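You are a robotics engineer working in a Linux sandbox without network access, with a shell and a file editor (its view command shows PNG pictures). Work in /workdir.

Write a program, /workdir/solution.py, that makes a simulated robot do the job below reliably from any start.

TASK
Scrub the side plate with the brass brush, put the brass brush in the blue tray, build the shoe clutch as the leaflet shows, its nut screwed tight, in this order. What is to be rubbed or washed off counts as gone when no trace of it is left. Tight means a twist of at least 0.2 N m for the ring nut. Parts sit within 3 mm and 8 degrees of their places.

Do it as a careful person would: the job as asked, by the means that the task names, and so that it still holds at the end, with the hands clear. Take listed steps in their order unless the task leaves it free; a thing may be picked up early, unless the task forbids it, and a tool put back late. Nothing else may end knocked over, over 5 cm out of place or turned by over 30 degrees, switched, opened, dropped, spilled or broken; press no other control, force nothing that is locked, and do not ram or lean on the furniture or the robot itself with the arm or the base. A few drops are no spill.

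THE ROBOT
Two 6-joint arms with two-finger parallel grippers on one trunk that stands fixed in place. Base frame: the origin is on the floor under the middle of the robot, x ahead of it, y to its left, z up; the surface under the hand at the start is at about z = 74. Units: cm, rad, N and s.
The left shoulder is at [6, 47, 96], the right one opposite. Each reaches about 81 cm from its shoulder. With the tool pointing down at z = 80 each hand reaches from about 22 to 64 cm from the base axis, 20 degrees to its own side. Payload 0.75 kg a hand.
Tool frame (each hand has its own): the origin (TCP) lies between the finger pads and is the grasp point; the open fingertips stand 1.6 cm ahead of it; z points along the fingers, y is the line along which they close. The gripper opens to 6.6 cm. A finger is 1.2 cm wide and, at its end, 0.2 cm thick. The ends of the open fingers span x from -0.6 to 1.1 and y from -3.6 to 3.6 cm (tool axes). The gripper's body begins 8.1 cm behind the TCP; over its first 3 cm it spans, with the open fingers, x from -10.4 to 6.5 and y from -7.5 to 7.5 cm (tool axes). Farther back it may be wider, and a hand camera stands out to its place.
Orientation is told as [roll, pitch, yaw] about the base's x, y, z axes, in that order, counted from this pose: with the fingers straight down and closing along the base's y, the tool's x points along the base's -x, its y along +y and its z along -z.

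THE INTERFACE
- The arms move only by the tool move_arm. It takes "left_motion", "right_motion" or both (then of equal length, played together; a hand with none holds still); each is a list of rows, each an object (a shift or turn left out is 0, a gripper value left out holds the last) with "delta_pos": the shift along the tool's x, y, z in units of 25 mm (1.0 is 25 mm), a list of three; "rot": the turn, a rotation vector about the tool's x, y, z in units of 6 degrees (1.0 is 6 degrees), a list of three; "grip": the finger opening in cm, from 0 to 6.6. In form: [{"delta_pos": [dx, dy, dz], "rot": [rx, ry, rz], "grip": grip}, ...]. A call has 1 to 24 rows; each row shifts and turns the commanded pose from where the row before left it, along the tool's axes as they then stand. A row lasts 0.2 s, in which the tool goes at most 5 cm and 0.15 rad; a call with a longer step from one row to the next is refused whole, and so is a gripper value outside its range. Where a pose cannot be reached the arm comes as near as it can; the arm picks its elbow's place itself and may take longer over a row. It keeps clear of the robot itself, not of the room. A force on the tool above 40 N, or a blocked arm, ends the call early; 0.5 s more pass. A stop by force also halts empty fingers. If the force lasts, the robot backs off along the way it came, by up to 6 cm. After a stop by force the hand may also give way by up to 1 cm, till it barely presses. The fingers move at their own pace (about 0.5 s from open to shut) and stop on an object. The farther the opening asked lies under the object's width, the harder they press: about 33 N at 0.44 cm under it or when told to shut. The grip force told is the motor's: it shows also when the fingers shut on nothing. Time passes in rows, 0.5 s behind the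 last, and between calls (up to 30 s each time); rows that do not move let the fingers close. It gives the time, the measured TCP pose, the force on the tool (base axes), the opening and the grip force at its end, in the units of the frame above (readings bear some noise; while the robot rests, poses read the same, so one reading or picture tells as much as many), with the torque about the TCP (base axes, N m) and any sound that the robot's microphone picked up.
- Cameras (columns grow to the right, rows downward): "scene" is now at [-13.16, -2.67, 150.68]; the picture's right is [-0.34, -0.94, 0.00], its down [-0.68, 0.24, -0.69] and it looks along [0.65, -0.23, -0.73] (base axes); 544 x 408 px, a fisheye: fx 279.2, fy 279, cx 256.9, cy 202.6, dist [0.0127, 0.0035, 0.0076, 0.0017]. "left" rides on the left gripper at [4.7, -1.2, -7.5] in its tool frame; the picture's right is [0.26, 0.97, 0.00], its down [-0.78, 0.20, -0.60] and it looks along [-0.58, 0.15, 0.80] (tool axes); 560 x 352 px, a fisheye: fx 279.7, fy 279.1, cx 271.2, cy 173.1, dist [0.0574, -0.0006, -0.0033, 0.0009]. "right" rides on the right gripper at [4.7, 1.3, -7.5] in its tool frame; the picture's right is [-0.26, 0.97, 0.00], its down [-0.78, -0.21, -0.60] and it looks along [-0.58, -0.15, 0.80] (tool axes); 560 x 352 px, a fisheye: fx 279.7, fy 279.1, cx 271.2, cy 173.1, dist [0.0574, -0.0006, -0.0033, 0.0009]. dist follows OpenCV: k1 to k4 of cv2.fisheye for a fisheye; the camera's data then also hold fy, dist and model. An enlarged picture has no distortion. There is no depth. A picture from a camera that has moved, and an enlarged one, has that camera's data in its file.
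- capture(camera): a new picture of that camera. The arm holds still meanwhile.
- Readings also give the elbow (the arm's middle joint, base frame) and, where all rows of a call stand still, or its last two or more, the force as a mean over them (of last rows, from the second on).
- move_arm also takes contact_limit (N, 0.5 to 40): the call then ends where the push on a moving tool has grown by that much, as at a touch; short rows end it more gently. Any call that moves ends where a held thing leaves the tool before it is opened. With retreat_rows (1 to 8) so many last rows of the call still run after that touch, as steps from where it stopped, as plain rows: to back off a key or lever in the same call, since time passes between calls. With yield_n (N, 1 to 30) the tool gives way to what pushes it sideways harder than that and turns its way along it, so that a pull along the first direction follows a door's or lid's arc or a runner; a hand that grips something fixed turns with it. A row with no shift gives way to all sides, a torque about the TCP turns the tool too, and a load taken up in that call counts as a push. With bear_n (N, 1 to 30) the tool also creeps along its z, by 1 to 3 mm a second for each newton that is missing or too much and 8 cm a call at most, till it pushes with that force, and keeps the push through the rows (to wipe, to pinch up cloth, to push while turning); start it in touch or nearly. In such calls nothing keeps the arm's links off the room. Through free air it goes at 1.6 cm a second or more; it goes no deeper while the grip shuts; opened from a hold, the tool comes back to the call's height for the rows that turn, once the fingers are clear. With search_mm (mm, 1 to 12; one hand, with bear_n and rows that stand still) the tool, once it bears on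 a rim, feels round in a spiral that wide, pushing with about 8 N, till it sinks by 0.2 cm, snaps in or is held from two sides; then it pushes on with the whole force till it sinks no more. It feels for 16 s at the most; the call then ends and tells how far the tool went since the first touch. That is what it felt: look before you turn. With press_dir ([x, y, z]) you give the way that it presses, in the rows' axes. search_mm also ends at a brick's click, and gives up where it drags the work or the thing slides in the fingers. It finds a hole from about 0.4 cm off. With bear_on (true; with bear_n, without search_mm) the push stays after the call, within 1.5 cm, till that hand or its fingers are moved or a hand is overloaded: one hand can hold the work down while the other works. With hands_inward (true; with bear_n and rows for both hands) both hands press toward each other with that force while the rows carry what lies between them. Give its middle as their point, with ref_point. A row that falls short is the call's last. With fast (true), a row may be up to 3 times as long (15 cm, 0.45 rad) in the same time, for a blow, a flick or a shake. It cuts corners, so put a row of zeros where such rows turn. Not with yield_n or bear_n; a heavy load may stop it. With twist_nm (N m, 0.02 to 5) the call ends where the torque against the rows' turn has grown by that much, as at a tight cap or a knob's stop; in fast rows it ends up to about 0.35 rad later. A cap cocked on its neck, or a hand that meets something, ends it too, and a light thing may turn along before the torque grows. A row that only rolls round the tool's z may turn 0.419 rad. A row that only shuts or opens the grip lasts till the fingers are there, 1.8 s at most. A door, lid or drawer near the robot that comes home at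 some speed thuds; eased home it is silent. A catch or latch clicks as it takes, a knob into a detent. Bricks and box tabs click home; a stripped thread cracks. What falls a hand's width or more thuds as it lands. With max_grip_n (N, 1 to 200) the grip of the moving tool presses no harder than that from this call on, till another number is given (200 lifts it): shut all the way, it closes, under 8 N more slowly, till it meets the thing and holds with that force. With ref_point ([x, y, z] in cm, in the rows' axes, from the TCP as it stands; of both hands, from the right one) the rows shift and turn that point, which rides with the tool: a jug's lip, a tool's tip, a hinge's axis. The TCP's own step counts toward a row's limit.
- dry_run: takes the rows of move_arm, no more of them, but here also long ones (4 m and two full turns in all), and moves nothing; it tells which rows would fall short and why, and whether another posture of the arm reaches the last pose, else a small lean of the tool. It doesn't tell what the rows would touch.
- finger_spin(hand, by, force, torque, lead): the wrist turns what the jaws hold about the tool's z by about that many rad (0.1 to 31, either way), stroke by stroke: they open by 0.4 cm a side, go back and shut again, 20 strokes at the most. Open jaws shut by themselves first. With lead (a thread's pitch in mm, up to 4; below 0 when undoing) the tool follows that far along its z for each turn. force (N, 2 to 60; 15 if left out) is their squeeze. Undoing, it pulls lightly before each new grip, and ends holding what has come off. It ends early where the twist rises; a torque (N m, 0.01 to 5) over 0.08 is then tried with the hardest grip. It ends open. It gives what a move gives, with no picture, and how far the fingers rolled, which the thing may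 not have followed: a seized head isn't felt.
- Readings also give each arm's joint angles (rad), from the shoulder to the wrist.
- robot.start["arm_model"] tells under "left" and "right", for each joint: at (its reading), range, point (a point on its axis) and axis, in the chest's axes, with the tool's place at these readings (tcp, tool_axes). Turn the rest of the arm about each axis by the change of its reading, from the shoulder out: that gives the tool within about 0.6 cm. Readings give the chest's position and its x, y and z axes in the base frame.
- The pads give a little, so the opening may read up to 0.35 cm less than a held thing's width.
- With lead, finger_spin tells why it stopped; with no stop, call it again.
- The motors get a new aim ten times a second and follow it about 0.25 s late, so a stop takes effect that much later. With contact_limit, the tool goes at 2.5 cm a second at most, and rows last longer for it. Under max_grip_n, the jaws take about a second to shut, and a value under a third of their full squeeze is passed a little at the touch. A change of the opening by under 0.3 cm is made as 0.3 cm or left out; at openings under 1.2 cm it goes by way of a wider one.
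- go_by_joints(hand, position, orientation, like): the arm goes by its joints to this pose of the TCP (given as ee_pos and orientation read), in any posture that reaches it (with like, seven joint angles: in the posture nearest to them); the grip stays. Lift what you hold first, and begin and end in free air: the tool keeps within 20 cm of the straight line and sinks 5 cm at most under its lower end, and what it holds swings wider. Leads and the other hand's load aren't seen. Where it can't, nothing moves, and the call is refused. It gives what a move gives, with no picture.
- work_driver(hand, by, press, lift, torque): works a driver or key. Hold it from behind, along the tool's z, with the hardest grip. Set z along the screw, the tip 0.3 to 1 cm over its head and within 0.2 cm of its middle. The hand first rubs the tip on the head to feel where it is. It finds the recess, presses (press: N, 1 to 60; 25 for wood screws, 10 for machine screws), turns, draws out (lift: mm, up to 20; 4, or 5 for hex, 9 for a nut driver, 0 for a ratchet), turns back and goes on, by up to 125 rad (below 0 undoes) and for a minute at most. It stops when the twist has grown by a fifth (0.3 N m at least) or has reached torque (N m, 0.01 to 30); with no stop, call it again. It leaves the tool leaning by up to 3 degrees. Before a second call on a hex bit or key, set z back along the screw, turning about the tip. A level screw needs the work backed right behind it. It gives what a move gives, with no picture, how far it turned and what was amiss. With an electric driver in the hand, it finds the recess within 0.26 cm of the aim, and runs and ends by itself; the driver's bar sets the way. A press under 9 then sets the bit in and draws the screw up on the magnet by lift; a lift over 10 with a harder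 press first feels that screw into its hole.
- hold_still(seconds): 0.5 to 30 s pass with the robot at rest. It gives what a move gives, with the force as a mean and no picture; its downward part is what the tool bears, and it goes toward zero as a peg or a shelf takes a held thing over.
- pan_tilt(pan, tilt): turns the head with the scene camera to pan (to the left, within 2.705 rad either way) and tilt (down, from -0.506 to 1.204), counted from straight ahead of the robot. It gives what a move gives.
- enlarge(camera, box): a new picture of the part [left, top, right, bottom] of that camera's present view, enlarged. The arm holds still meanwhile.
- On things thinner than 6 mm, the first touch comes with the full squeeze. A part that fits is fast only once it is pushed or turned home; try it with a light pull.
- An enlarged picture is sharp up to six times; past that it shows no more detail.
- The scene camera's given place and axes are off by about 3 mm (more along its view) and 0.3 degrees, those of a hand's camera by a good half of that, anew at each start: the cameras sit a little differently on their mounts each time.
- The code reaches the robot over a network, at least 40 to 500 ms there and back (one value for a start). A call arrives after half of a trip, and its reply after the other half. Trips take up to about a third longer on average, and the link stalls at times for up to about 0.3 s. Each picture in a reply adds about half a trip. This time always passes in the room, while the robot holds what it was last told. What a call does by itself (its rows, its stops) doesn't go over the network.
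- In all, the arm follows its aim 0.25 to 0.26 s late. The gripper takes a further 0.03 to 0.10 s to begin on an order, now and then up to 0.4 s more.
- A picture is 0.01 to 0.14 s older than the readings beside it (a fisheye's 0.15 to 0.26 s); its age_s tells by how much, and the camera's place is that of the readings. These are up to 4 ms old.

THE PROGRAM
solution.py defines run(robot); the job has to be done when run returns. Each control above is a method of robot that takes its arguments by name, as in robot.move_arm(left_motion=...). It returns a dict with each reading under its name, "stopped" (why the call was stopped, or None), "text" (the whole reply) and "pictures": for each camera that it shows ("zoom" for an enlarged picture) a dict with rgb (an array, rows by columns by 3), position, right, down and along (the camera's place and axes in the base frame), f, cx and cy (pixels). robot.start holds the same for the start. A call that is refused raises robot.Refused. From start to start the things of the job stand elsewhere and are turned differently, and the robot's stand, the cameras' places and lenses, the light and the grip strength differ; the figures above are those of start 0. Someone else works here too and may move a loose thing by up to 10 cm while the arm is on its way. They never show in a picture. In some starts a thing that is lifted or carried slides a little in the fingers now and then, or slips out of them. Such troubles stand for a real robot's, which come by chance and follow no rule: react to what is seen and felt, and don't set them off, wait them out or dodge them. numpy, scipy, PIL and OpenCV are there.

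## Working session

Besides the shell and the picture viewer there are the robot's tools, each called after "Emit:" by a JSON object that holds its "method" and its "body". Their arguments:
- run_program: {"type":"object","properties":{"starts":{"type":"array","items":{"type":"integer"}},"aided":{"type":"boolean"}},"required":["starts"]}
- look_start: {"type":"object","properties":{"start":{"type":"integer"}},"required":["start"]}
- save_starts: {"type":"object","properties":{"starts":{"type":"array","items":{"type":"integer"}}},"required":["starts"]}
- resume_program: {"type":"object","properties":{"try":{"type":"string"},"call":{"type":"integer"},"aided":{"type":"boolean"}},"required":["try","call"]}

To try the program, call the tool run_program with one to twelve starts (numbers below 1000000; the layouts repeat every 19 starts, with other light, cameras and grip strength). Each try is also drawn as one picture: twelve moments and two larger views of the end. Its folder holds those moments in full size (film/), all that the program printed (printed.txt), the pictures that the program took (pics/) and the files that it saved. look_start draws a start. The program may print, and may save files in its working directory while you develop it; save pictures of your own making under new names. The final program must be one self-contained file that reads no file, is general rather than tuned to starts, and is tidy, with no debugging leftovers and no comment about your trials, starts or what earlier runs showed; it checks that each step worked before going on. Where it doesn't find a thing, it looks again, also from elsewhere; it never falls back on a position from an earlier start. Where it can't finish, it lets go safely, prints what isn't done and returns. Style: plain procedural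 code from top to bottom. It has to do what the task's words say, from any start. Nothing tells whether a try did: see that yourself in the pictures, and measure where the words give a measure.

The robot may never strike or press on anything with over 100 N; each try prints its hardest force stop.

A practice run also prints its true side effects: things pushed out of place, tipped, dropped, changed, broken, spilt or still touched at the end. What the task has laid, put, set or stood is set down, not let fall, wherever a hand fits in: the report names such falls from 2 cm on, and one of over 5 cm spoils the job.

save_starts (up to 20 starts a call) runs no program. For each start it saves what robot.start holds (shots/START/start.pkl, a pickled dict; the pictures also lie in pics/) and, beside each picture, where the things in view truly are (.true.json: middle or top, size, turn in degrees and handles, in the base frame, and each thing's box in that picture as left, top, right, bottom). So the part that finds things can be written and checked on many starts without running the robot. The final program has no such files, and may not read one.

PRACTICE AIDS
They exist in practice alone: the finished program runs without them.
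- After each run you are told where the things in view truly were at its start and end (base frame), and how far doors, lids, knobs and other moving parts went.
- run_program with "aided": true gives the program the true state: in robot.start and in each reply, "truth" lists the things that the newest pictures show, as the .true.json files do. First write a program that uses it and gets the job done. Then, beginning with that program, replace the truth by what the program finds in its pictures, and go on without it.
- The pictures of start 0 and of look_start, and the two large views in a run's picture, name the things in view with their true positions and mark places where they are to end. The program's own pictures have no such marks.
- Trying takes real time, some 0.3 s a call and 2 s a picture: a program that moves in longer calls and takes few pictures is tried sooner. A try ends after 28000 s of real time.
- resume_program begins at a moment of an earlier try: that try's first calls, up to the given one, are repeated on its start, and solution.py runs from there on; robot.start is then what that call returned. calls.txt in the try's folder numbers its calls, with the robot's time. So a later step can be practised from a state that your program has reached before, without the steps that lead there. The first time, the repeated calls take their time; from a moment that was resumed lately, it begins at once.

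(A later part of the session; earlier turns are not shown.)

```bash
cd /workdir; cat src/f_plan.py
```

```text
# ---------------------------------------------------------------- choosing grasps and ways
# A grasp is the tool's pose in the thing's frame before and after it shuts, the width between the pads, and a cost.

TIP = np.array([0.28, 0.0, 1.66])  # the middle between the fingertips, in the tool's frame
STAND_OFF = 4.5
BRISTLES = np.array([6.35, 0.0, 0.0])
chance = np.random.default_rng(0)


def finger_points(opening):
    """Points on the two fingers, in the tool's frame."""
    points = []
    for back in (0, 0.5, 1.1, 1.8, 2.5, 3.1, 3.7, 4.3, 4.9, 5.7, 6.6):
        xs = np.linspace(-0.205 - 0.36 * back, 0.757 + 0.21 * back, 3 + int(0.7 * back))
        points += [(x, opening / 2 + min(0.29 + 0.42 * back, 2.8), TIP[2] - back) for x in xs]
        points += [(x, opening / 2 + 0.02 + 0.096 * back, TIP[2] - back) for x in xs[[0, -1]]]
    return np.array([points, np.array(points) * [1, -1, 1]])


def body_points():
    """Points on the gripper's body, its camera and its camera bracket."""
    boxes = [((-3, 3, 4), (-7.5, 7.5, 8), (-11, -8.1, 2)), ((-10.4, -4.8, 4), (-2.6, 2.6, 3), (-13, -8.1, 2)),
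             ((4.3, 6.5, 2), (-2.6, 2.6, 3), (-11, -8.1, 2)), ((3.6, 5.6, 2), (-2.4, 2.4, 3), (-6.9, -6.9, 1)),
             ((-3.2, 2.6, 3), (-6.3, 6.3, 6), (-6.3, -6.3, 1)), ((-3.5, 3.5, 2), (-4, 4, 2), (-20, -14, 3))]
    return np.vstack([list(itertools.product(*(np.linspace(*span) for span in box))) for box in boxes])


BODY = body_points()
PAD_CORNERS = [(-1.5, 0, -2), (-0.205, 0, 1.66), (0.757, 0, 1.66), (1.51, 0, -2)]
PAD = np.vstack([line(a, b, 0.05)[:, :3] for a, b in zip(PAD_CORNERS, PAD_CORNERS[1:])])


def placed(poses, points):
    """The same points in each of a stack of poses."""
    return np.einsum("nij,kj->nki", poses[:, :3, :3], points) + poses[:, None, :3, 3]


def hand_gaps(tools, opening, things):
    """For each tool pose, the least gap between the things and the fingers, and the body."""
    fingers = gap_to(things, placed(tools, finger_points(opening).reshape(-1, 3))).min(1)
    return fingers, gap_to(things, placed(tools, BODY)).min(1)


def pinches(point, closing, width, pitches, cost=0.0):
    """Grasps from above with the pads on either side of a point, swung about the closing line by the pitches."""
    for pitch, flip in itertools.product(rad(pitches), (1, -1)):
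        z = turn(pitch * closing) @ -UP
        axes = np.c_[np.cross(flip * closing, z), flip * closing, z]
        tip = point + 0.6 * np.sin(pitch) * np.cross(UP, closing)
        yield frame(tip - axes @ TIP, axes), width, cost + 0.25 * np.sin(pitch) ** 2 + 0.1 * (axes[2, 0] > 0.1)


def wall_pinches(angle, inner, outer, top, depth, lean, pitches, cost=0.0):
    """Grasps across a curved wall, so deep below its top, with the hand leaning outward to clear the shaft.

    The inner pad bears on the wall with both its edges, so the wall centres itself on that chord."""
    outward, ahead = polar(1, angle), polar(1, angle + 90)
    for pose, _, total in pinches(O, outward, 0, pitches, cost):
        pad = apply(pose, PAD)
        rise = top - depth - pad[:, 2].min()
        span = pad[pad[:, 2] + rise < top] @ ahead
        chord = np.sqrt(inner ** 2 - np.ptp(span) ** 2 / 4)
        pose = shifted(pose, (chord + outer) / 2 * outward - (span.min() + span.max()) / 2 * ahead + rise * UP)
        yield turned_about(pose, polar(chord, angle, top), rad(lean) * ahead), round(outer - chord, 1), total


def when_turned(way, grasps):
    """Grasps that are told for a thing turned that way, in the thing's own frame."""
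    return [(frame(axes=way.T) @ pose, width, cost) for pose, width, cost in grasps]


def grasp_table(groups, dip=0.0):
    """With a dip, the fingertips go so much farther down before they shut, to bear on what the thing lies on."""
    poses, widths, costs = zip(*itertools.chain(*groups))
    return dict(pose=np.array(poses), held=np.array(poses), width=np.array(widths), cost=np.array(costs), dip=np.full(len(costs), dip))


def with_leaning(grasps, more, rolls):
    """The grasps, and more with the hand leaning across the brush; as the fingers shut, the brush rolls into line."""
    for roll in rolls:
        poses = np.array([turned_about(pose, apply(pose, TIP) + 0.2 * UP, [rad(roll), 0, 0]) for pose in more["pose"]])
        leaning = dict(more, pose=poses, cost=more["cost"] + abs(roll) / 100)
        grasps = {key: np.concatenate([grasps[key], leaning[key]]) for key in grasps}
    return grasps


def some(grasps, which):
    return {key: values[which] for key, values in grasps.items()}


def both_ways(*pitches):
    return sorted({sign * pitch for pitch in pitches for sign in (1, -1)})


def plate_grasps(lean):
    """The thin plate stays between the pads only if they are upright and not swung far. They go beside a pin."""
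    return grasp_table(wall_pinches(a, 1.87, 4.8, 0.2, 0.62, lean, both_ways(pitch), abs(pitch - 28) / 14)
                       for a in range(0, 360, 4) if a % 120 > 92 for pitch in (24, 28, 32, 37, 42))


PLATE_LEAN, PLATE_TIP = 2, 10  # the plate is tipped to go on, so that the inner finger clears the shaft
ELBOW_BEND = {"drum": 0.35, "plate": -0.1}
SWINGS = both_ways(0, 12, 24, 33, 40, 47, 54)
ALL_ROUND = SWINGS + both_ways(60, 120, 130, 140, 150, 165, 180)
ACROSS = polar(1, 90)
GRASPS = {
    "shoe": grasp_table(wall_pinches(a, 2.443, 4.895, SHOE_HEIGHT, 0.75, 5, SWINGS, abs(a - 38) / 150) for a in range(20, 66, 9)),
    "plate": dict(plate_grasps(PLATE_LEAN), pose_at_goal=plate_grasps(PLATE_LEAN + PLATE_TIP)["pose"]),
    "drum": grasp_table(pinches(3.45 * UP, polar(1, a), 4.0, SWINGS + both_ways(60)) for a in range(0, 180, 10)),
    "nut": grasp_table(pinches(0.62 * UP, polar(1, a), 2.81, ALL_ROUND) for a in range(0, 180, 10)),
    "brush": grasp_table([pinches([-5.5, 0, 2.0], ACROSS, 1.6, SWINGS, 0.1), pinches([-2, 0, 2.0], ACROSS, 1.6, SWINGS),
                          pinches(BRISTLES + 1.15 * UP, ACROSS, 1.3, SWINGS, 0.25)]),
}
SCRUBBING_GRASP = some(grasp_table([pinches(BRISTLES + 1.15 * UP, ACROSS, 1.3, [-5])]), [0])
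FLAT_PLATE_GRASPS = grasp_table([wall_pinches(a, 1.87, 4.8, 0.2, 0.02, 0, SWINGS) for a in range(0, 360, 20)], 0.6)
GRASPS_FOR_PASSING = {
    "brush": with_leaning(grasp_table(when_turned(way, pinches(way @ [x, 0, 2.2] - 0.25 * UP, ACROSS, 1.7, SWINGS))
                                      for way in WAYS_TO_LIE["brush"][1:] for x in (-5.5, -2)), GRASPS["brush"], both_ways(0, 14, 22, 30)),
    "shoe": grasp_table([when_turned(OVERTURNED, wall_pinches(-a, 2.443, 4.895, 0, 0.7, 0, SWINGS)) for a in (15, 38, 65)]
                        + [when_turned(way, pinches(way @ polar(3.6, a, 0.75), ACROSS, 1.5, SWINGS))
                           for way in WAYS_TO_LIE["shoe"][2:] for a in (0, 12, 65, 78)]),
}


def opening_for(width):
    return min(OPEN, width + 1.5)


def reach_ease(hand, name, tools, rise):
    """1 where the arm has room to spare at these poses, above and behind them; below 0 where it has none."""
    rooms = [joint_room(hand, poses, ELBOW_BEND.get(name, 0))
             for poses in (tools, raised_by(tools, rise), backed_off(tools, STAND_OFF))]
    most = 1 - 0.035 * np.maximum(strain(hand, tools), 0) * (name == "drum")
    return np.where(tools[..., 2, 2] < -0.45, np.minimum(np.min(rooms, 0) / 0.25, most), -9)


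def grasp_ease(hand, name, poses, grasps, rise=2.0, play=None):
    """As reach_ease, for grasps of a thing at these poses, counting also the room around the hand.

    A pose of the tool that has been tried in vain counts for less."""
    tools = poses @ grasps["pose"]
    ease = reach_ease(hand, name, tools, rise)
    for width in np.unique(grasps["width"]):
        which = np.flatnonzero((ease > -0.3) & (grasps["width"] == width))
        if len(which):
            things = things_near(tools[which, :3, 3].mean(0), 20 + np.ptp(tools[which, :3, 3], axis=0).max(), but=[name])
            opening = opening_for(width) if play is None else width + play
            fingers, body = hand_gaps(tools[which], opening, things)
            behind = hand_gaps(backed_off(tools[which], 2.0), opening, things)[0]
            ease[which] = np.min([ease[which], (np.minimum(fingers, behind) - 0.03) / 0.22, (body - 0.3) / 1.2], 0)
    for tried in arms[hand]["tried"]:
        change = inverse(tried) @ tools
        ease[(ease > 0) & (norm(change[:, :3, 3], axis=1) < 2.5) & (np.trace(change, axis1=1, axis2=2) > 3.85)] *= 0.65
    return ease


def goal_options(name, goals, grasps, rise, hands):
    """For each hand, the ease of each grasp at the goal that suits it best, and that goal's number."""
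    options, grasps = {}, dict(grasps, pose=grasps.get("pose_at_goal", grasps["pose"]))
    for hand in hands:
        eases = np.array([reach_ease(hand, name, goal @ grasps["pose"], rise) for goal in goals])
        for k in range(len(goals)):
            worthwhile = (eases[k] > -0.3) & (eases[k] >= np.sort(eases, 0)[-min(3, len(goals))])
            eases[k, ~worthwhile] = -9
            eases[k, worthwhile] = grasp_ease(hand, name, goals[k], some(grasps, worthwhile), rise, 0.15)
        options[hand] = (eases.max(0), eases.argmax(0))
    return options


def free_spots(name):
    """Upright poses of a thing on the board or on the table to its left, well clear of the other things.

    The plate can be taken well only from its posts. To be turned over, the nut is stood on its rim."""
    thing = world[name][0]
    if thing is PLATE:
        return np.array([pose_of("board") @ frame(PLATE_STAND, rot_z(rad(yaw))) for yaw in range(0, 360, 15)])
    lying = rot_y(rad(-5.5)) if thing is BRUSH else UPRIGHT
    turns = [rot_z(rad(yaw)) @ lying for yaw in range(0, 360, 90 if thing["period"] == 0 else 15)]
    if thing is NUT and lean_of(pose_of(name)) > rad(60):
        turns += [rot_z(rad(yaw)) @ rot_x(np.pi / 2) for yaw in range(0, 360, 20)]
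    lifts = [-((thing["skin"] - thing["middle"]) @ axes[2]).min() for axes in turns]
    others = things_near(O, np.inf, but=[name, "board"]) + [(dict(BOARD, boxes=BOARD["boxes"][2:]), pose_of("board"))]
    found = []
    for low, high, z in (((-15, -25), (15, 25), 0.0), ((-21, 27.5), (1, 41), TABLE_Z - BOARD_Z)):
        spots = np.array([posed_at(thing, np.array([x, y, z + lift]), axes) for x in np.arange(low[0] + 2, high[0], 2.5)
                          for y in np.arange(low[1] + 3, high[1], 2.5) for axes, lift in zip(turns, lifts)])
        points = placed(spots, thing["skin"][::1 + len(thing["skin"]) // 40])
        inside = ((points[..., :2] > low) & (points[..., :2] < high)).all((1, 2))
        points[..., 2] = 1.2
        found += list(pose_of("board") @ spots[inside][gap_to(others, apply(pose_of("board"), points[inside])).min(1) > 1.8])
    return np.array(found)


def plan_move(name, goals, final_grasps, rise, hands=HANDS, detours=2):
    """The next move that brings a thing to one of the goals, by way of free spots if need be.

    Gives (merit, hand, grasp, pose to bring it to, whether that is a goal)."""
    finals = goal_options(name, goals, final_grasps, rise, hands)
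    plans = [(-9, None, None, None, False)]
    for hand, (ease, goal) in finals.items():
        usable = np.flatnonzero(ease > -0.3)
        grasps = some(final_grasps, usable)
        both = np.minimum(ease[usable], grasp_ease(hand, name, pose_of(name), grasps))
        merits = np.where(both > 0, both + 0.45, 3 * both) - grasps["cost"]
        plans += [(merits[k], hand, some(grasps, k), goals[goal[usable[k]]], True) for k in np.argsort(-merits)[:1]]
    if max(plan[0] for plan in plans) < (0.0 if name == "plate" else 0.95):
        plans += plans_by_spot(name, finals, final_grasps, detours)
    return max(plans, key=lambda plan: plan[0])


def plans_by_spot(name, finals, final_grasps, detours):
    """Moves that set a thing down where one of the final grasps can take it."""
    spots, grasps = free_spots(name), FLAT_PLATE_GRASPS if name == "plate" else GRASPS[world[name][0]["name"]]

    def best_few(hand, table, ease):
        return [(hand, table, k, ease[k]) for k in np.argsort(table["cost"] - ease)[:24] if ease[k] > -0.2]

    def best_at_spots(options):
        merits = np.array([np.minimum(ease, reach_ease(hand, name, spots @ table["pose"][k], 2.0)) - table["cost"][k]
                           for hand, table, k, ease in options])
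        return merits.max(0), [options[k] for k in merits.argmax(0)]

    def merit_at(spot, hand, table, k, ease):
        return min(ease, grasp_ease(hand, name, spot, some(table, [k]))[0]) - table["cost"][k]

    firsts = [o for hand in HANDS for o in best_few(hand, grasps, grasp_ease(hand, name, pose_of(name), grasps))]
    seconds = [o for hand, (ease, _) in finals.items() for o in best_few(hand, final_grasps, ease)]
    if not (firsts and seconds and len(spots)):
        return []
    (first_merit, first), (second_merit, second) = best_at_spots(firsts), best_at_spots(seconds)
    way = 0.002 * norm(spots[:, :3, 3] - pose_of(name)[:3, 3], axis=1)
    plans = []
    for s in np.argsort(way - np.minimum(first_merit, second_merit) - 0.2 * (first_merit + second_merit))[:60]:
        merits, (hand, table, k, _) = (merit_at(spots[s], *first[s]), merit_at(spots[s], *second[s])), first[s]
        plans.append((0.8 * min(merits) + 0.2 * max(merits) - way[s], hand, some(table, k), spots[s], False))
    if detours > 1 and max(plan[0] for plan in plans) < 0.3:
        good = [s for s in np.argsort(-second_merit)[:300:10] if merit_at(spots[s], *second[s]) > 0.4]
        if good:
            merit, hand, grasp, spot, _ = plan_move(name, spots[good], grasps, 2.0, HANDS, 1)
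            plans.append((min(merit, 1) - 0.4, hand, grasp, spot, False))
    return plans


def plan_hand_over(name, goals, final_grasps, rise, hands):
    """How one hand can take a thing that lies on its side or far off, and hold it out for the other to take the right way.

    Gives (merit, (giver, its grasp, the pose to hold the thing in, the taker's grasp), the goal for that or None)."""
    thing, plans = world[name][0], [(-9, None, None)]
    gives, plain = GRASPS_FOR_PASSING[thing["name"]], GRASPS[thing["name"]]
    points = apply(pose_of("board"), chance.uniform([-14, -14, 9], [-3, 14, 18], (4000, 3)))
    poses = np.array([posed_at(thing, *pair) for pair in zip(points, Rotation.from_quat(chance.normal(size=(4000, 4))).as_matrix())])
    things, finals = things_near(O, np.inf, but=[name]), goal_options(name, goals, final_grasps, rise, hands)

    def holding_ease(hand, grasp):
        tools = poses @ grasp["held"]
        room = np.minimum(joint_room(hand, tools), joint_room(hand, backed_off(tools, 6)))
        own_side = 0.25 - np.sign(SHOULDERS[hand][1]) * tools[:, 1, 2]
        return np.min([room / 0.3, own_side / 0.6, (0.4 - tools[:, 2, 2]) / 0.6, np.ones(len(tools))], 0)

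    def best_few(table, merits, aims):
        return [(merits[k], some(table, k), aims[k]) for k in np.argsort(-merits)[:16] if merits[k] > -0.8]

    for giver, taker in (HANDS, HANDS[::-1]):
        takes = best_few(plain, 0.6 - plain["cost"], [None] * len(plain["cost"]))
        if taker in finals:
            takes += best_few(final_grasps, finals[taker][0] + 0.2 - final_grasps["cost"], np.array(goals)[finals[taker][1]])
        eases = [holding_ease(taker, take) for _, take, _ in takes]
        for first, give, _ in best_few(gives, grasp_ease(giver, name, pose_of(name), gives) - gives["cost"], gives["cost"]):
            giving = holding_ease(giver, give) - 0.02 * (points[:, 2] - BOARD_Z)
            for (second, take, goal), ease in zip(takes, eases):
                tools = np.array([backed_off(take["pose"], distance) for distance in (0, 2, 5)])
                fingers, body = hand_gaps(tools, opening_for(take["width"]), [(hand_shape(give["width"] + 1), give["held"])])
                apart = min(fingers.min() / 0.5, (body.min() - 0.8) / 1.5, 1)
                for s in np.argsort(-np.minimum(giving, ease))[:4 * int(apart > 0)]:
                    clear = min(gaps.min() for gaps in hand_gaps(poses[s] @ np.array([give["held"], *tools]), 4, things)) / 3
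                    merits = (first, second, apart, giving[s], ease[s], min(clear, 1))
                    plans.append((0.7 * min(merits) + 0.3 * np.mean(merits), (giver, give, poses[s], take), goal))
    return max(plans, key=lambda plan: plan[0])


def raised(hand, pose, z):
    """The pose lifted to height z, and drawn toward the shoulder as far as the arm needs."""
    if z <= pose[2, 3]:
        return pose
    pose = raised_by(pose, z - pose[2, 3])
    for _ in range(20):
        if joints_for(hand, as_read(hand, pose))[2] < 0.75:
            pose = shifted(pose, polar(-0.5, np.degrees(bearing(hand, pose[:3, 3]))))
    return pose


def hand_points(hand, opening=None):
    """Points on the hand and on its load, in the tool's frame."""
    arm = arms[hand]
    load = [apply(arm["in_hand"], world[arm["holds"]][0]["skin"])] if arm["holds"] else []
    return np.vstack([BODY, *finger_points(opening or arm["width"]), *load])


def travel(robot, hand, goal, opening=None):
    """Go to a true pose by the lowest way that keeps the hand and its load clear of everything."""
    start, points = tool_pose(hand), hand_points(hand, opening)
    things, best = things_near(O, np.inf, but=[arms[hand]["holds"]]) + [hand_as_thing(other(hand))], (-np.inf, None)
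    for back, z in itertools.product((0, 9), (0, 83, 87, 91, 95, 100)):
        ends = [backed_off(end, back) if joint_room(hand, backed_off(end, back)) > 0 else end for end in (start, goal)]
        corners = [start, *(raised(hand, end, z) for end in ends), goal]
        path = [pose for a, b in zip(corners, corners[1:]) if not np.allclose(a, b) for pose in by_joints(hand, a, b)] or [goal]
        poses = np.array([start] + [between(a, b, share) for a, b in zip([start] + path, path) for share in (0.33, 0.67, 1)])
        gaps = gap_to(things, placed(poses, points)).min(1)
        wanted = np.minimum(*(gaps[end] + 0.25 * norm(poses[:, :3, 3] - poses[end, :3, 3], axis=1) for end in (0, -1)))
        climbs = np.maximum(-np.diff(joints_for(hand, as_read(hand, poses))[:, 1]), 0) * (strain(hand, poses[1:]) > 0)
        spare = (gaps - np.minimum(wanted, 2.5)).min() - 50 * climbs.sum() * bears_drum(hand)
        best = max(best, (spare - 0.005 * z - 0.02 * back, path), key=lambda way: way[0])
        if spare > -0.3:
            break
    move(robot, hand, best[1], opening)


def is_parked(hand):
    return norm(tool_pose(hand)[:3, 3] - park_pose(hand)[:3, 3]) < 4


def park(robot, hand):
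    """Take a hand out of the way, and forget an error of its arm that is too large to be true."""
    if not is_parked(hand):
        travel(robot, hand, park_pose(hand))
    if norm(turn_vector(arms[hand]["twist"])) > rad(9) or norm(arms[hand]["offset"]) > 3:
        correct_hand(hand, arms[hand]["read"])
```

```bash
cd /workdir; cat src/g_hands.py
```

```text
# ---------------------------------------------------------------- looking, taking and putting down

CLEAR_ENOUGH = {"shoe": 0.55, "nut": 0.5, "plate": 0.45, "drum": 0.45, "holder": 0.36, "brush": 0.42, "tray": 0.35}


def hand_picture(robot, hand, point, radius):
    arm, tool = arms[hand], tool_pose(hand)
    picture = zoom(robot, hand, seen_from(arm["lens"], tool @ arm["mount"]), point, radius)
    picture["mask"] = painted(picture, apply(tool, finger_points(arm["width"])), 4)
    return picture


def see_thing(picture, hand, name, reach):
    """Where a thing that lies within reach of its expected place appears in a hand's picture.

    From close by only a piece of the brush shows, too little to tell how it is turned."""
    (thing, pose), middle = world[name], middle_of(name)
    others = things_near(middle, thing["radius"], but=[name, "board", "surroundings"]) + [hand_as_thing(other(hand))]
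    nearer = unit(picture["position"] - middle) * min(reach / 2, 1.2)
    slack, turns = (1.0, 0.1), [O, *(pose[:3, k] * rad(a) for k in range("hulls" in thing, 3) for a in (6, -6))]
    if thing is BRUSH and reach < 1:
        slack, turns = (1.0, 0.002), [O]
    best = fit(picture, thing, [shifted(pose, k * nearer) for k in ((-1, 0, 1) if reach > 1 else (0,))], reach, others, slack)
    if best[1] < 0.6 or "hulls" in thing:
        guesses = [shifted(turned_about(pose, middle, vector), k * nearer) for vector in turns for k in (-1, 0, 1)]
        again = fit(picture, thing, guesses, reach + 1.2, others, slack, 12 if "hulls" in thing else 6)
        best = max(best, again, key=lambda found: found[1] - 0.05 * abs(apply(found[0], thing["middle"]) - middle)[2])
    as_expected = norm(apply(best[0], thing["middle"]) - middle) < 0.8
    if best[1] < CLEAR_ENOUGH[thing["name"]] * (0.7 if as_expected and reach < 1 else 1):
        raise Failed(f"the {name} is not where it was seen")
    return best[0]


def see_load(picture, hand):
    """Find how the held thing lies in the hand; it may have slid, or swung about the pads."""
    check_load(hand)
    arm = arms[hand]
    thing, view = world[arm["holds"]][0], seen_from(picture, arm["mount"])
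    slack = (0.3, 0.1, 0.3, 0.02, 0.25, 0.03) if thing is BRUSH else (0.4, 0.2, 0.4, 0.1, 0.25, 0.15)
    best = fit(view, thing, [arm["in_hand"]], 0.4, (), slack)
    if best[1] < 0.6:
        guesses = [turned_about(arm["in_hand"], TIP, rad([0, swing, spin]))
                   for swing in range(-36, 37, 9) for spin in ((0,) if thing is BRUSH else (-10, 0, 10))]
        best = max(best, fit(view, thing, guesses, 1.0, (), slack, 5), key=lambda found: found[1] - 0.05 * (found is not best))
    if best[1] < 0.35:
        raise Failed(f"the {arm['holds']} is not clear to see in the {hand} hand")
    arm["in_hand"] = best[0]
    carry_along(hand)


def look_at_load(robot, hand):
    name = arms[hand]["holds"]
    point = (middle_of(name) + apply(tool_pose(hand), TIP)) / 2
    see_load(hand_picture(robot, hand, point, world[name][0]["radius"] + 1.5), hand)


def look_at(robot, hand, fixture, reach=0.4):
    """Find where the hand truly is by a thing that stands still, and how its load lies in it. Gives the picture."""
    load = arms[hand]["holds"]
    picture = hand_picture(robot, hand, (middle_of(fixture) + middle_of(load or fixture)) / 2, 9)
    if load:
        see_load(picture, hand)
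    seen = see_thing(picture, hand, fixture, reach)
    if fixture == "plate":
        seen = turned_about(seen, seen[:3, 3], (yaw_of(pose_of(fixture)) - yaw_of(seen)) * UP)
    correct_hand(hand, pose_of(fixture) @ inverse(seen) @ tool_pose(hand))
    return seen_from(picture, tool_pose(hand) @ arms[hand]["mount"])


def viewpoint(hand, tool):
    """A pose drawn back along the camera's line of sight till the hand and its load are well clear."""
    away, points = unit(0.35 * UP - (tool @ arms[hand]["mount"])[:3, 2]), hand_points(hand)
    things = things_near(tool[:3, 3], 25, but=[arms[hand]["holds"]])
    poses = [shifted(tool, distance * away) for distance in range(3, 13)]
    return next((pose for pose in poses if gap_to(things, apply(pose, points)).min() > 2), poses[-1])


def go(robot, hand, tool, opening=None):
    move(robot, hand, straight(tool_pose(hand), tool), opening)


def load_to(hand, pose):
    """The tool pose that brings the load to a pose, if the arm can get there."""
    tool = pose @ inverse(arms[hand]["in_hand"])
    if joint_room(hand, tool) < -0.1:
        raise Failed(f"the {arms[hand]['holds']} lies so in the hand that its place is out of reach")
    return tool


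def close_on(robot, hand, name, grasp):
    """Bring the fingers around a thing by sight, and shut them on it."""
    arm, thing = arms[hand], world[name][0]

    def look(reach):
        point = (middle_of(name) + apply(pose_of(name) @ grasp["pose"], TIP)) / 2
        seen = see_thing(hand_picture(robot, hand, point, thing["radius"] + reach + 1), hand, name, reach)
        if hand_with(name):
            correct_hand(hand, pose_of(name) @ inverse(seen) @ tool_pose(hand))
        else:
            too_high = apply(seen, thing["middle"])[2] - middle_of(name)[2]
            if abs(too_high - arm["offset"][2]) > 2.2:
                raise Failed(f"the {name} is not where it was seen")
            world[name] = (thing, raised_by(seen, -too_high))
            correct_hand(hand, raised_by(tool_pose(hand), -too_high))
        return pose_of(name) @ grasp["pose"]

    arm["tried"].append(pose_of(name) @ grasp["pose"])
    travel(robot, hand, backed_off(pose_of(name) @ grasp["pose"], STAND_OFF), opening_for(grasp["width"]))
    go(robot, hand, backed_off(look(2.5), 2.2))
    tool = look(0.7)
    for _ in range(3):
        follow(robot, hand, straight(tool_pose(hand), tool))
        tool = look(0.5)
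        beside, above = norm((tool_pose(hand) - tool)[:2, 3]), (tool_pose(hand) - tool)[2, 3]
        if beside < 0.3 and -0.25 < above < 0.1:
            break
    if norm((tool_pose(hand) - tool)[:3, 3]) > 0.9:
        raise Failed(f"the fingers do not get around the {name}")
    in_hand, expected = inverse(tool_pose(hand)) @ pose_of(name), inverse(grasp["pose"])
    slide = (in_hand - expected)[:3, 3] * [1, 0, 1]
    if grasp["dip"]:
        follow(robot, hand, straight(tool_pose(hand), shifted(tool, -grasp["dip"] * pose_of(name)[:3, 2]), 0.3))
    set_grip(robot, hand, 0)
    if not -0.7 < arm["width"] - grasp["width"] < 0.4:
        raise Failed(f"the fingers shut to {arm['width']:.1f} cm on the {name}")
    arm.update(holds=name, taken_at=tool, in_hand=shifted(inverse(grasp["held"]), slide))


def is_on_shaft(name):
    beside, above = norm((middle_of(name) - middle_of("holder"))[:2]), (pose_of(name) - pose_of("holder"))[2, 3]
    return beside < 1.0 and above < SHAFT_TOP + 0.3


def drag_nearer(robot, hand):
    """Slide the drum along what it stands on, past the other things, till the shoulder can raise it."""
    start, tool, points = pose_of("drum")[:3, 3], tool_pose(hand), hand_points(hand)
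    things, ways = things_near(O, np.inf, but=["drum"]), []
    for spot in np.unique(free_spots("drum")[:, :3, 3], axis=0):
        end = shifted(turned_about(tool, start, (bearing(hand, spot) - bearing(hand, start)) * UP), (spot - start) * [1, 1, 0])
        if abs(spot[2] - start[2]) < 0.6 and joint_room(hand, end) > 0:
            path = straight(tool, end)
            gap = gap_to(things, placed(np.array(path), points) + 0.9 * UP).min()
            ways.append((min(gap, 0.8) - 0.3 * max(strain(hand, end) + 2, 0) - 0.02 * norm(spot - start), path))
    if ways:
        follow(robot, hand, max(ways, key=lambda way: way[0])[1])


def lift_clear(robot, hand):
    """Lift the load straight up, and off the pins or the shaft if it is on them."""
    if arms[hand]["holds"] == "drum" and not bears_drum(hand) and strain(hand, tool_pose(hand)) > 0:
        drag_nearer(robot, hand)
    thing, pose = world[arms[hand]["holds"]]
    rise, tool = 4.0 if thing is DRUM else 2.5, tool_pose(hand)
    if norm((pose - pose_of("holder"))[:2, 3]) < 2.5:
        top = pose_of("holder")[2, 3] + (PIN_TOP if thing is SHOE else SHAFT_TOP)
        rise = max(1.0, top + rise / 2 - apply(pose, thing["skin"])[:, 2].min())
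    move(robot, hand, [raised_by(tool, height) for height in (0.2, 0.5, *np.linspace(0.9, rise, int(rise / 0.8) + 1))])


def can_be_lifted(name):
    """The drum is too heavy to be drawn off the shaft again."""
    return not (name == "drum" and is_on_shaft(name))


def take(robot, hand, name, grasp):
    park(robot, other(hand))
    close_on(robot, hand, name, grasp)
    if can_be_lifted(name):
        lift_clear(robot, hand)
        look_at_load(robot, hand)


def let_go(robot, hand, play=1.4):
    """Open the fingers by so much and draw them back."""
    arm = arms[hand]
    arm["holds"] = None
    set_grip(robot, hand, arm["width"] + play)
    away = [raised_by(backed_off(tool_pose(hand), back), 0.5) for back in (3.5, 2.0, 0.5)]
    follow(robot, hand, straight(tool_pose(hand), next((pose for pose in away if joint_room(hand, pose) > -0.1), away[-1])))


def put_down(robot, hand, pose):
    """Set the load down in a pose, aiming lower till the soft arm shows that it rests."""
    arm = arms[hand]
    travel(robot, hand, raised_by(pose, 2.5) @ inverse(arm["in_hand"]))
    with contextlib.suppress(Failed):
        look_at_load(robot, hand)
    go(robot, hand, raised_by(pose, 1.2) @ inverse(arm["in_hand"]))
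    for depth in (0.5, 1.1):
        aim = raised_by(pose, -depth) @ inverse(arm["in_hand"])
        if not follow(robot, hand, straight(tool_pose(hand), aim, 0.5)) or (tool_pose(hand) - aim)[2, 3] > 0.25:
            break
    check_load(hand)
    world[arm["holds"]] = (world[arm["holds"]][0], pose)
    let_go(robot, hand)


def set_aside(robot, hand):
    """Put the load upright on a free spot, or else back where it was taken."""
    arm, name = arms[hand], arms[hand]["holds"]
    spots, grasp = free_spots(name), grasp_table([[(inverse(arm["in_hand"]), arm["width"], 0.0)]])
    way = 0.01 * norm(spots[:, :3, 3] - (pose_of(name)[:3, 3] + apply(pose_of("board"), [-8, 0, 0])) / 2, axis=1)
    if bears_drum(hand) and strain(hand, tool_pose(hand)) > 0:
        shoulder = joints_for(hand, as_read(hand, raised_by(spots, 2.5) @ grasp["pose"][0]))[:, 1]
        way += 10 * np.maximum(joints_for(hand, arm["read"])[1] - shoulder, 0)
    best = np.argsort(way - reach_ease(hand, name, spots @ grasp["pose"][0], 3.0))[:60]
    merit, spot = max((grasp_ease(hand, name, spots[s], grasp)[0] - way[s], s) for s in best)
    back = brought_to_rest(world[name][0], arm["taken_at"] @ arm["in_hand"], -UP, things_near(O, np.inf, but=[name]))
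    put_down(robot, hand, spots[spot] if merit > -0.5 else back)


def free_hand(robot, hand):
    """After a trouble, set down what a hand still holds, or else open it and draw it back."""
    for _ in range(3):
        if arms[hand]["holds"] and not has_lost_load(hand) and can_be_lifted(arms[hand]["holds"]):
            with contextlib.suppress(Failed):
                lift_clear(robot, hand)
                return set_aside(robot, hand)
    if arms[hand]["holds"] or not is_parked(hand):
        let_go(robot, hand, 0.8)


def hand_over(robot, name, giver, give, pose, take_grasp):
    """Pass a thing from hand to hand in the air. Gives the hand that has it."""
    take(robot, giver, name, give)
    travel(robot, giver, load_to(giver, pose))
    look_at_load(robot, giver)
    taker = other(giver)
    own_error = {key: arms[taker][key] for key in ("offset", "twist")}
    close_on(robot, taker, name, take_grasp)
    let_go(robot, giver)
    park(robot, giver)
    arms[taker].update(own_error)
    look_at_load(robot, taker)
    return taker


def aim_camera(robot, hand, point, pitch, distance):
    """Bring an empty hand to where its camera looks at a point from that far."""
    tool = frame(axes=tool_axes(bearing(hand, point), pitch))
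    camera = tool @ arms[hand]["mount"]
    tool = shifted(tool, point - distance * camera[:3, 2] - camera[:3, 3])
    travel(robot, hand, raised(hand, tool, max(90, tool[2, 3] + 0.1)), OPEN)


def look_from_hand(robot, hand, point):
    """Look over the bench from above with a hand's camera, for what the head cannot see."""
    park(robot, other(hand))
    aim_camera(robot, hand, point, rad(5), 36)
    view = (lambda place, radius: hand_picture(robot, hand, place, radius)), []
    overview = view[0](point, 40)
    with contextlib.suppress(Failed):
        correct_hand(hand, pose_of("holder") @ inverse(see_thing(overview, hand, "holder", 3.5)) @ tool_pose(hand))
        overview = seen_from(overview, tool_pose(hand) @ arms[hand]["mount"])
    return view, overview


def search_for(robot, name):
    """If the survey has missed a thing, look again: on the holder, where it was last, and from the hands."""
    if not missing([name]):
        return
    view = head_view(robot)
    find_on_holder(view, name)
    centres = [middle_of("holder") + UP] + ([apply(last_seen[name], LOOSE[name]["middle"])] if name in last_seen else [])
    for centre in centres:
        if missing([name]) and name != "brush":
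            centre[2] = BOARD_Z + (5 if norm((centre - middle_of("holder"))[:2]) < 5 else 1)
            find_at(view, [name], [centre] + [centre + polar(3.5, a) for a in range(0, 360, 60)])
    for (x, y), hand in itertools.product(((9, 0), (9, 20), (-8, 12)), HANDS):
        if missing([name]):
            side = np.sign(SHOULDERS[hand][1])
            find_loose(*look_from_hand(robot, hand, apply(pose_of("board"), [x, side * y, 1])))
    if missing([name]):
        raise Failed(f"the {name} is nowhere to be seen")


def fetch(robot, name, goals, grasps, rise, hands=HANDS):
    """Get a thing into a hand that can bring it to one of the goals. Gives that hand and goal."""
    for _ in range(4):
        merit, hand, grasp, pose, is_goal = plan_move(name, goals, grasps, rise, hands)
        if merit < -0.1 and world[name][0]["name"] in GRASPS_FOR_PASSING:
            other_merit, moves, goal = plan_hand_over(name, goals, grasps, rise, hands)
            if other_merit > max(merit, -0.7):
                hand = hand_over(robot, name, *moves)
                if goal is not None:
                    return hand, goal
                set_aside(robot, hand)
                continue
        if merit < -0.7:
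            raise Failed(f"no hand can take the {name} where it is to go")
        take(robot, hand, name, grasp)
        if is_goal:
            arms[hand]["tried"].append(pose @ grasp["pose"])
            return hand, pose
        put_down(robot, hand, pose)
    raise Failed(f"the {name} was set down and taken again to no avail")
```

```bash
cd /workdir; cat src/i_build.py; cat src/y_main.py
```

```text
# ---------------------------------------------------------------- building the clutch

SHAFT_STEP, THREAD_PITCH, NUT_OPENING = 8.04, 0.175, 4.6
TIGHT = 0.2  # N m


def at_height(goal, z):
    return raised_by(goal, pose_of("holder")[2, 3] + z - goal[2, 3])


def misfit(name, goal):
    """How far beside and how far above their places the holes of a part are, at the worst."""
    holes = HOLES[world[name][0]["name"]]
    error = apply(pose_of(name), holes) - apply(goal, holes)
    return norm(error[:, :2], axis=1).max(), error[:, 2].max()


def hover(robot, hand, goal, look, tolerance):
    """Bring the load to a pose in free air, correcting by sight till its holes are in line."""
    for _ in range(5):
        settle(robot, hand, load_to(hand, goal))
        look()
        if misfit(arms[hand]["holds"], goal)[0] < tolerance:
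            break


def sink(robot, hand, goal, look):
    """Lower the load straight down, then if need be toward the goal and harder. Gives whether it went down."""
    name = arms[hand]["holds"]
    for extra in (0.0, 0.3):
        aim = raised_by(goal, -extra) if extra else raised_by(pose_of(name), (goal - pose_of(name))[2, 3])
        follow(robot, hand, straight(tool_pose(hand), load_to(hand, aim), 0.35))
        look()
        if misfit(name, goal)[1] < 0.3:
            return True
    return False


def slip_over(robot, hand, goal, top, depth, look, tolerance=0.07):
    """Bring the holes of the load over pins that end at height top, and so deep onto them."""
    for _ in range(4):
        hover(robot, hand, at_height(goal, top + 0.4), look, tolerance)
        if sink(robot, hand, at_height(goal, top - depth), look):
            return
        follow(robot, hand, [raised_by(tool_pose(hand), 0.5)])
    raise Failed(f"the {arms[hand]['holds']} does not go on")


def approach_holder(robot, hand, goal):
    travel(robot, hand, viewpoint(hand, load_to(hand, goal)))
    look_at(robot, hand, "holder", 2.5)
    travel(robot, hand, load_to(hand, goal))
    look_at(robot, hand, "holder", 0.8)


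def check_seat(robot, hand, name, seat):
    """Look whether a part that was let go lies in its seat, and count it as built if so."""
    count_as_built(name, seat)
    picture = hand_picture(robot, hand, middle_of("holder"), 7)
    seen, _ = fit(picture, world["holder"][0], [pose_of("holder")], 0.8, (), (0.5, 0.05))
    count_as_loose(name)
    picture = seen_from(picture, pose_of("holder") @ inverse(seen) @ camera_pose(picture))
    world[name] = (LOOSE[name], see_thing(picture, hand, name, 0.8))
    beside, above = misfit(name, seat)
    if beside > 0.2 or not -0.5 < above < 0.2:
        raise Failed(f"the {name} lies {beside:.1f} cm beside and {above:.1f} cm above its seat")
    count_as_built(name, seat)


def fit_shoe(robot, name):
    hand, goal = fetch(robot, name, [raised_by(seat, 0.6) for seat in seats_for(name)], GRASPS["shoe"], 3.0)

    def look():
        look_at(robot, hand, "holder")

    approach_holder(robot, hand, at_height(goal, PIN_TOP + 1.3))
    slip_over(robot, hand, goal, PIN_TOP, 0.7, look)
    if not any(sink(robot, hand, goal, look) for _ in range(3)):
        raise Failed(f"the {name} does not go on its second pin")
    let_go(robot, hand, 0.7)
    check_seat(robot, hand, name, at_height(goal, DISC_TOP))


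def fit_plate(robot):
    """Bring the tipped plate over the shaft and onto the pin beside the fingers; let go, it drops on the others."""
    hand, seat = fetch(robot, "plate", [on_holder(SHAFT_TOP + 1, a) for a in (0, 120, 240)], GRASPS["plate"], 0.5)
    outward = unit(apply(seat @ inverse(arms[hand]["in_hand"]), TIP) * [1, 1, 0] - seat[:3, 3] * [1, 1, 0])
    pin = max(apply(seat, HOLES["plate"]), key=lambda hole: hole @ outward)
    goal = turned_about(seat, pin, rad(PLATE_TIP) * np.cross(UP, outward))

    def look():
        look_at(robot, hand, "holder")

    approach_holder(robot, hand, at_height(goal, SHAFT_TOP + 1.5))
    hover(robot, hand, at_height(goal, SHAFT_TOP + 0.8), look, 0.3)
    go(robot, hand, load_to(hand, at_height(goal, PIN_TOP + 2)))
    look()
    slip_over(robot, hand, goal, PIN_TOP + (goal - seat)[2, 3], 0.5, look)
    let_go(robot, hand, 0.7)
    check_seat(robot, hand, "plate", at_height(seat, PLATE_SEAT))


def fit_drum(robot):
    """The drum hides the shaft from the hand that holds it, so the other hand watches from the side.

    The arm cannot raise it out there, so it comes from above and from the shoulder's side, and only sinks."""
    hand, goal = fetch(robot, "drum", [on_holder(DRUM_SEAT, a) for a in range(0, 360, 10)], GRASPS["drum"], 9.0)
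    watcher, inward = other(hand), polar(-1, np.degrees(bearing(hand, goal[:3, 3])))

    def look(reach=0.6):
        check_load(hand)
        picture = hand_picture(robot, watcher, middle_of("drum"), 9)
        arms[hand]["in_hand"] = inverse(tool_pose(hand)) @ see_thing(picture, watcher, "drum", reach)
        carry_along(hand)

    def over_shaft(short, height):
        return load_to(hand, shifted(at_height(goal, SHAFT_TOP + height), short * inward))

    aim_camera(robot, watcher, middle_of("holder") + 3 * UP, rad(20), 29)
    for reach in (3.0, 0.4):
        look_at(robot, watcher, "holder", reach)
    if is_on_shaft("drum"):
        look(1.0)
    else:
        travel(robot, hand, over_shaft(2.5, 4.0))
        look(2.5)
        for short, height in ((0.7, 3.0), (0.2, 2.0), (0, 1.2), (0, 0.6)):
            go(robot, hand, over_shaft(short, height))
            look(0.9)
    for z in (SHAFT_TOP - 1.0, SHAFT_STEP - 1.0, DRUM_SEAT + 1.8, DRUM_SEAT):
        if (pose_of("drum") - at_height(goal, z))[2, 3] > 0 and not any(sink(robot, hand, at_height(goal, z), look) for _ in range(4)):
            break
    if not is_on_shaft("drum"):
        raise Failed("the drum does not go on")
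    let_go(robot, hand)
    check_seat(robot, watcher, "drum", goal)


def fit_nut(robot):
    """Set the nut on the end of the shaft, till it rests on the thread.

    Its faces look alike, but only one takes the thread; upside down, it slides on down to the drum."""
    if is_on_shaft("nut") and middle_of("nut")[2] < on_holder(THREAD_TOP)[2, 3]:
        world["nut"] = (NUT, posed_at(NUT, middle_of("nut"), OVERTURNED))
        done.add("finding the nut's top")
    either_way = "finding the nut's top" not in done and lean_of(pose_of("nut")) > rad(60)
    ways = (UPRIGHT, OVERTURNED) if either_way else (UPRIGHT,)
    goals = [on_holder(THREAD_TOP + NUT_HEIGHT / 2, a) @ posed_at(NUT, O, way) for a in range(0, 360, 10) for way in ways]
    hand, goal = fetch(robot, "nut", goals, GRASPS["nut"], 2.5)
    if goal[2, 2] < 0:
        flip = posed_at(NUT, NUT["middle"], OVERTURNED)
        goal, arms[hand]["in_hand"] = goal @ flip, arms[hand]["in_hand"] @ flip
        carry_along(hand)

    def look():
        look_at(robot, hand, "holder")

    approach_holder(robot, hand, at_height(goal, SHAFT_TOP + 1.6))
    slip_over(robot, hand, goal, SHAFT_TOP, 0.7, look)
    let_go(robot, hand)
    check_seat(robot, hand, "nut", goal)


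def fit_next_part(robot):
    wanted = [name for name in LOOSE if name not in built and seats_for(name)]
    name = min(wanted, key=lambda name: norm(middle_of(name) - middle_of("holder")) if name in world else np.inf)
    search_for(robot, name)
    if name in SHOES and name not in built:
        fit_shoe(robot, name)
    elif name not in built:
        {"plate": fit_plate, "drum": fit_drum, "nut": fit_nut}[name](robot)


def best_stroke(nut):
    """The hand and grasp with the most room to turn the nut, and four yaws of the nut along their stroke."""
    yaws, strokes = rad(np.arange(-270, 270, 3)), []
    poses = np.array([frame(nut[:3, 3], rot_z(yaw)) for yaw in yaws])
    things = things_near(nut[:3, 3], 30, but=["nut"])
    for hand, (grasp, _, _) in itertools.product(HANDS, pinches(0.5 * UP, polar(1, 0), 0, (33, 40, 45, 50, 55))):
        fingers, body = hand_gaps(poses @ grasp, OPEN, things)
        elbow = joints_for(hand, as_read(hand, poses @ grasp))[:, 2]
        free = (joint_room(hand, poses @ grasp) > 0.03) & (elbow > 0.6) & (fingers > 0.2) & (body > 1.5)
        for is_free, run in itertools.groupby(range(len(yaws)), free.__getitem__):
            run = yaws[list(run)]
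            if is_free and len(run) > 5:
                stations = run.mean() + min(np.ptp(run), rad(96)) * np.linspace(0.5, -0.5, 4)
                strokes.append((min(len(run), 50) - 10 * grasp[2, 2] - 10 * (grasp[2, 0] > 0), hand, grasp, stations))
    if not strokes:
        raise Failed("no hand can turn the nut")
    return max(strokes, key=lambda stroke: stroke[0])[1:]


def turn_nut_down(robot, heights):
    """Turn the nut stroke by stroke about its own axis, noting its height, till the pads slip on it at its seat.

    Gives by how much the twist has grown there."""
    hand, grasp, yaws = best_stroke(on_holder(NUT_SEAT))
    arm, errors = arms[hand], {}

    def tool(yaw, rise=0.0):
        return frame(on_holder(heights[-1] + rise)[:3, 3], rot_z(yaw)) @ grasp

    def swing(stations, rise):
        """The way round the nut by these yaws; the arm's error differs from one to the next."""
        marks, path = [arm["read"] @ inverse(grasp)], []
        for yaw in stations:
            arm.update(errors.get(yaw, {}))
            marks.append(as_read(hand, tool(yaw, rise)) @ inverse(grasp))
        for start, end in zip(marks, marks[1:]):
            count = rows_between(start, end, swing=0.135)
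            path += [as_true(hand, between(start, end, k / count) @ grasp) for k in range(1, count + 1)]
        return path

    def look(yaw, reach):
        """Note the arm's error at a yaw; a change of it means that the holder has crept, and holds for all yaws."""
        picture = look_at(robot, hand, "holder", reach)
        if yaw in errors:
            creep = arm["offset"] - errors[yaw]["offset"]
            errors.update({key: dict(error, offset=error["offset"] + creep) for key, error in errors.items()})
        errors[yaw] = dict(offset=arm["offset"], twist=arm["twist"])
        return picture

    def measure(picture, span):
        """How much higher than expected the nut is seen."""
        found = fit_above(picture, NUT, on_holder(heights[-1]), np.arange(-span, span + 0.01, 0.025))
        return found[0] if found else 0.0

    park(robot, other(hand))
    travel(robot, hand, backed_off(tool(yaws[0]), 3.5), NUT_OPENING)
    look_at(robot, hand, "holder", 2.5)
    go(robot, hand, tool(yaws[0], 0.9))
    rises = []
    for yaw in yaws:
        move(robot, hand, swing([yaw], 0.9))
        rises.append(measure(look(yaw, 1.5), 1.2))
    if heights[-1] > THREAD_TOP - 0.15 and abs(np.median(rises)) > 0.5:
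        raise Failed("the nut does not rest on the thread")
    heights[-1] = max(heights[-1] + np.median(rises), NUT_SEAT)
    twists, growth, stations, turned, misses = [], [], yaws, 0.0, 0
    while len(growth) < 16 and not (len(growth) > 5 and min(growth[-4:]) > 0.22):
        move(robot, hand, swing(stations[::-1][1:], 0.0))
        heights[-1] = max(heights[-1] + 0.5 * measure(look(stations[0], 0.9), 0.3), NUT_SEAT)
        for _ in range(3):
            if norm((tool_pose(hand) - tool(stations[0]))[:3, 3]) > 0.2:
                follow(robot, hand, [tool(stations[0])])
                look(stations[0], 0.6)
        set_grip(robot, hand, 0)
        if 2.2 < arm["width"] < 3.1:
            advance = THREAD_PITCH * np.ptp(stations) / (2 * np.pi)
            follow(robot, hand, swing(stations[1:], -advance - 0.05))
            turned, twist = turned + advance, arm["torque"][2]
            heights.append(max(heights[-1] - advance, NUT_SEAT))
            world["nut"] = (NUT, on_holder(heights[-1]))
            if heights[-1] < NUT_SEAT + 0.3 and twists:
                growth.append(twist - np.median(twists))
            else:
                twists.append(twist)
        else:
            misses += 1
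        set_grip(robot, hand, NUT_OPENING)
        if misses > 3:
            raise Failed("the fingers miss the nut")
        if turned > 2.5 or turned > 0.5 and heights[-1] > THREAD_TOP - 0.2:
            raise Failed("the nut does not come down the thread")
        stations = yaws[2:] if growth and growth[-1] > 0.13 and heights[-1] < NUT_SEAT + 0.15 else yaws
    let_go(robot, hand, 0.4)
    return np.median(growth[-5:])


def screw_nut(robot):
    """While it is turned the nut counts as loose; after a trouble it stays so unless it has taken the thread."""
    heights = [built["nut"][1][2, 3]]
    count_as_loose("nut")
    try:
        if turn_nut_down(robot, heights) < TIGHT:
            doubts.append("the nut is down on the drum, but the twist was not felt to grow enough")
        done.add("tightening")
    finally:
        if heights[-1] < THREAD_TOP - 0.2:
            count_as_built("nut", on_holder(heights[-1]))


# ---------------------------------------------------------------- the job

STEPS = (("scrubbing the side plate", scrub_plate, lambda: "scrubbing" in done),
         ("putting the brush in the tray", stow_brush, brush_is_in_tray),
         ("fitting the parts", fit_next_part, lambda: len(built) == 6),
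         ("screwing the nut tight", screw_nut, lambda: "tightening" in done))


def steps_left():
    return [(title, step) for title, step, is_done in STEPS if not is_done()]


def get_ready(robot):
    for hand in HANDS:
        move(robot, hand, by_joints(hand, tool_pose(hand), park_pose(hand)), OPEN)
        if arms[hand]["calibration"] < 0.8:
            calibrate_camera(hand, robot.capture(camera=hand)["pictures"][hand])
    robot.pan_tilt(pan=0.03, tilt=0.9)
    head["lens"] = robot.capture(camera="scene")["pictures"]["scene"]


def clear_hands(robot):
    for hand in HANDS:
        free_hand(robot, hand)
    for hand in HANDS:
        park(robot, hand)


def run(robot):
    """Look over the bench and do the first step that is not done, again and again; after a trouble, clear the hands first."""
    wake_arms(robot)
    troubles, went_well = 0, True
    for _ in range(40):
        try:
            if not head:
                get_ready(robot)
            if not went_well:
                clear_hands(robot)
            if not hand_with("brush"):
                for hand in HANDS:
                    park(robot, hand)
                survey(robot)
            if not steps_left() or troubles > 15:
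                break
            steps_left()[0][1](robot)
            went_well = True
            for arm in arms.values():
                arm["tried"].clear()
        except (Failed, robot.Refused) as trouble:
            print("Trouble:", trouble)
            troubles, went_well = troubles + 1, False
    else:
        with contextlib.suppress(Failed, robot.Refused):
            clear_hands(robot)
    for doubt in doubts:
        print(f"Not sure: {doubt}.")
    print("Not done: " + ", ".join(title for title, _ in steps_left()) + "." if steps_left() else "The job is done.")
```

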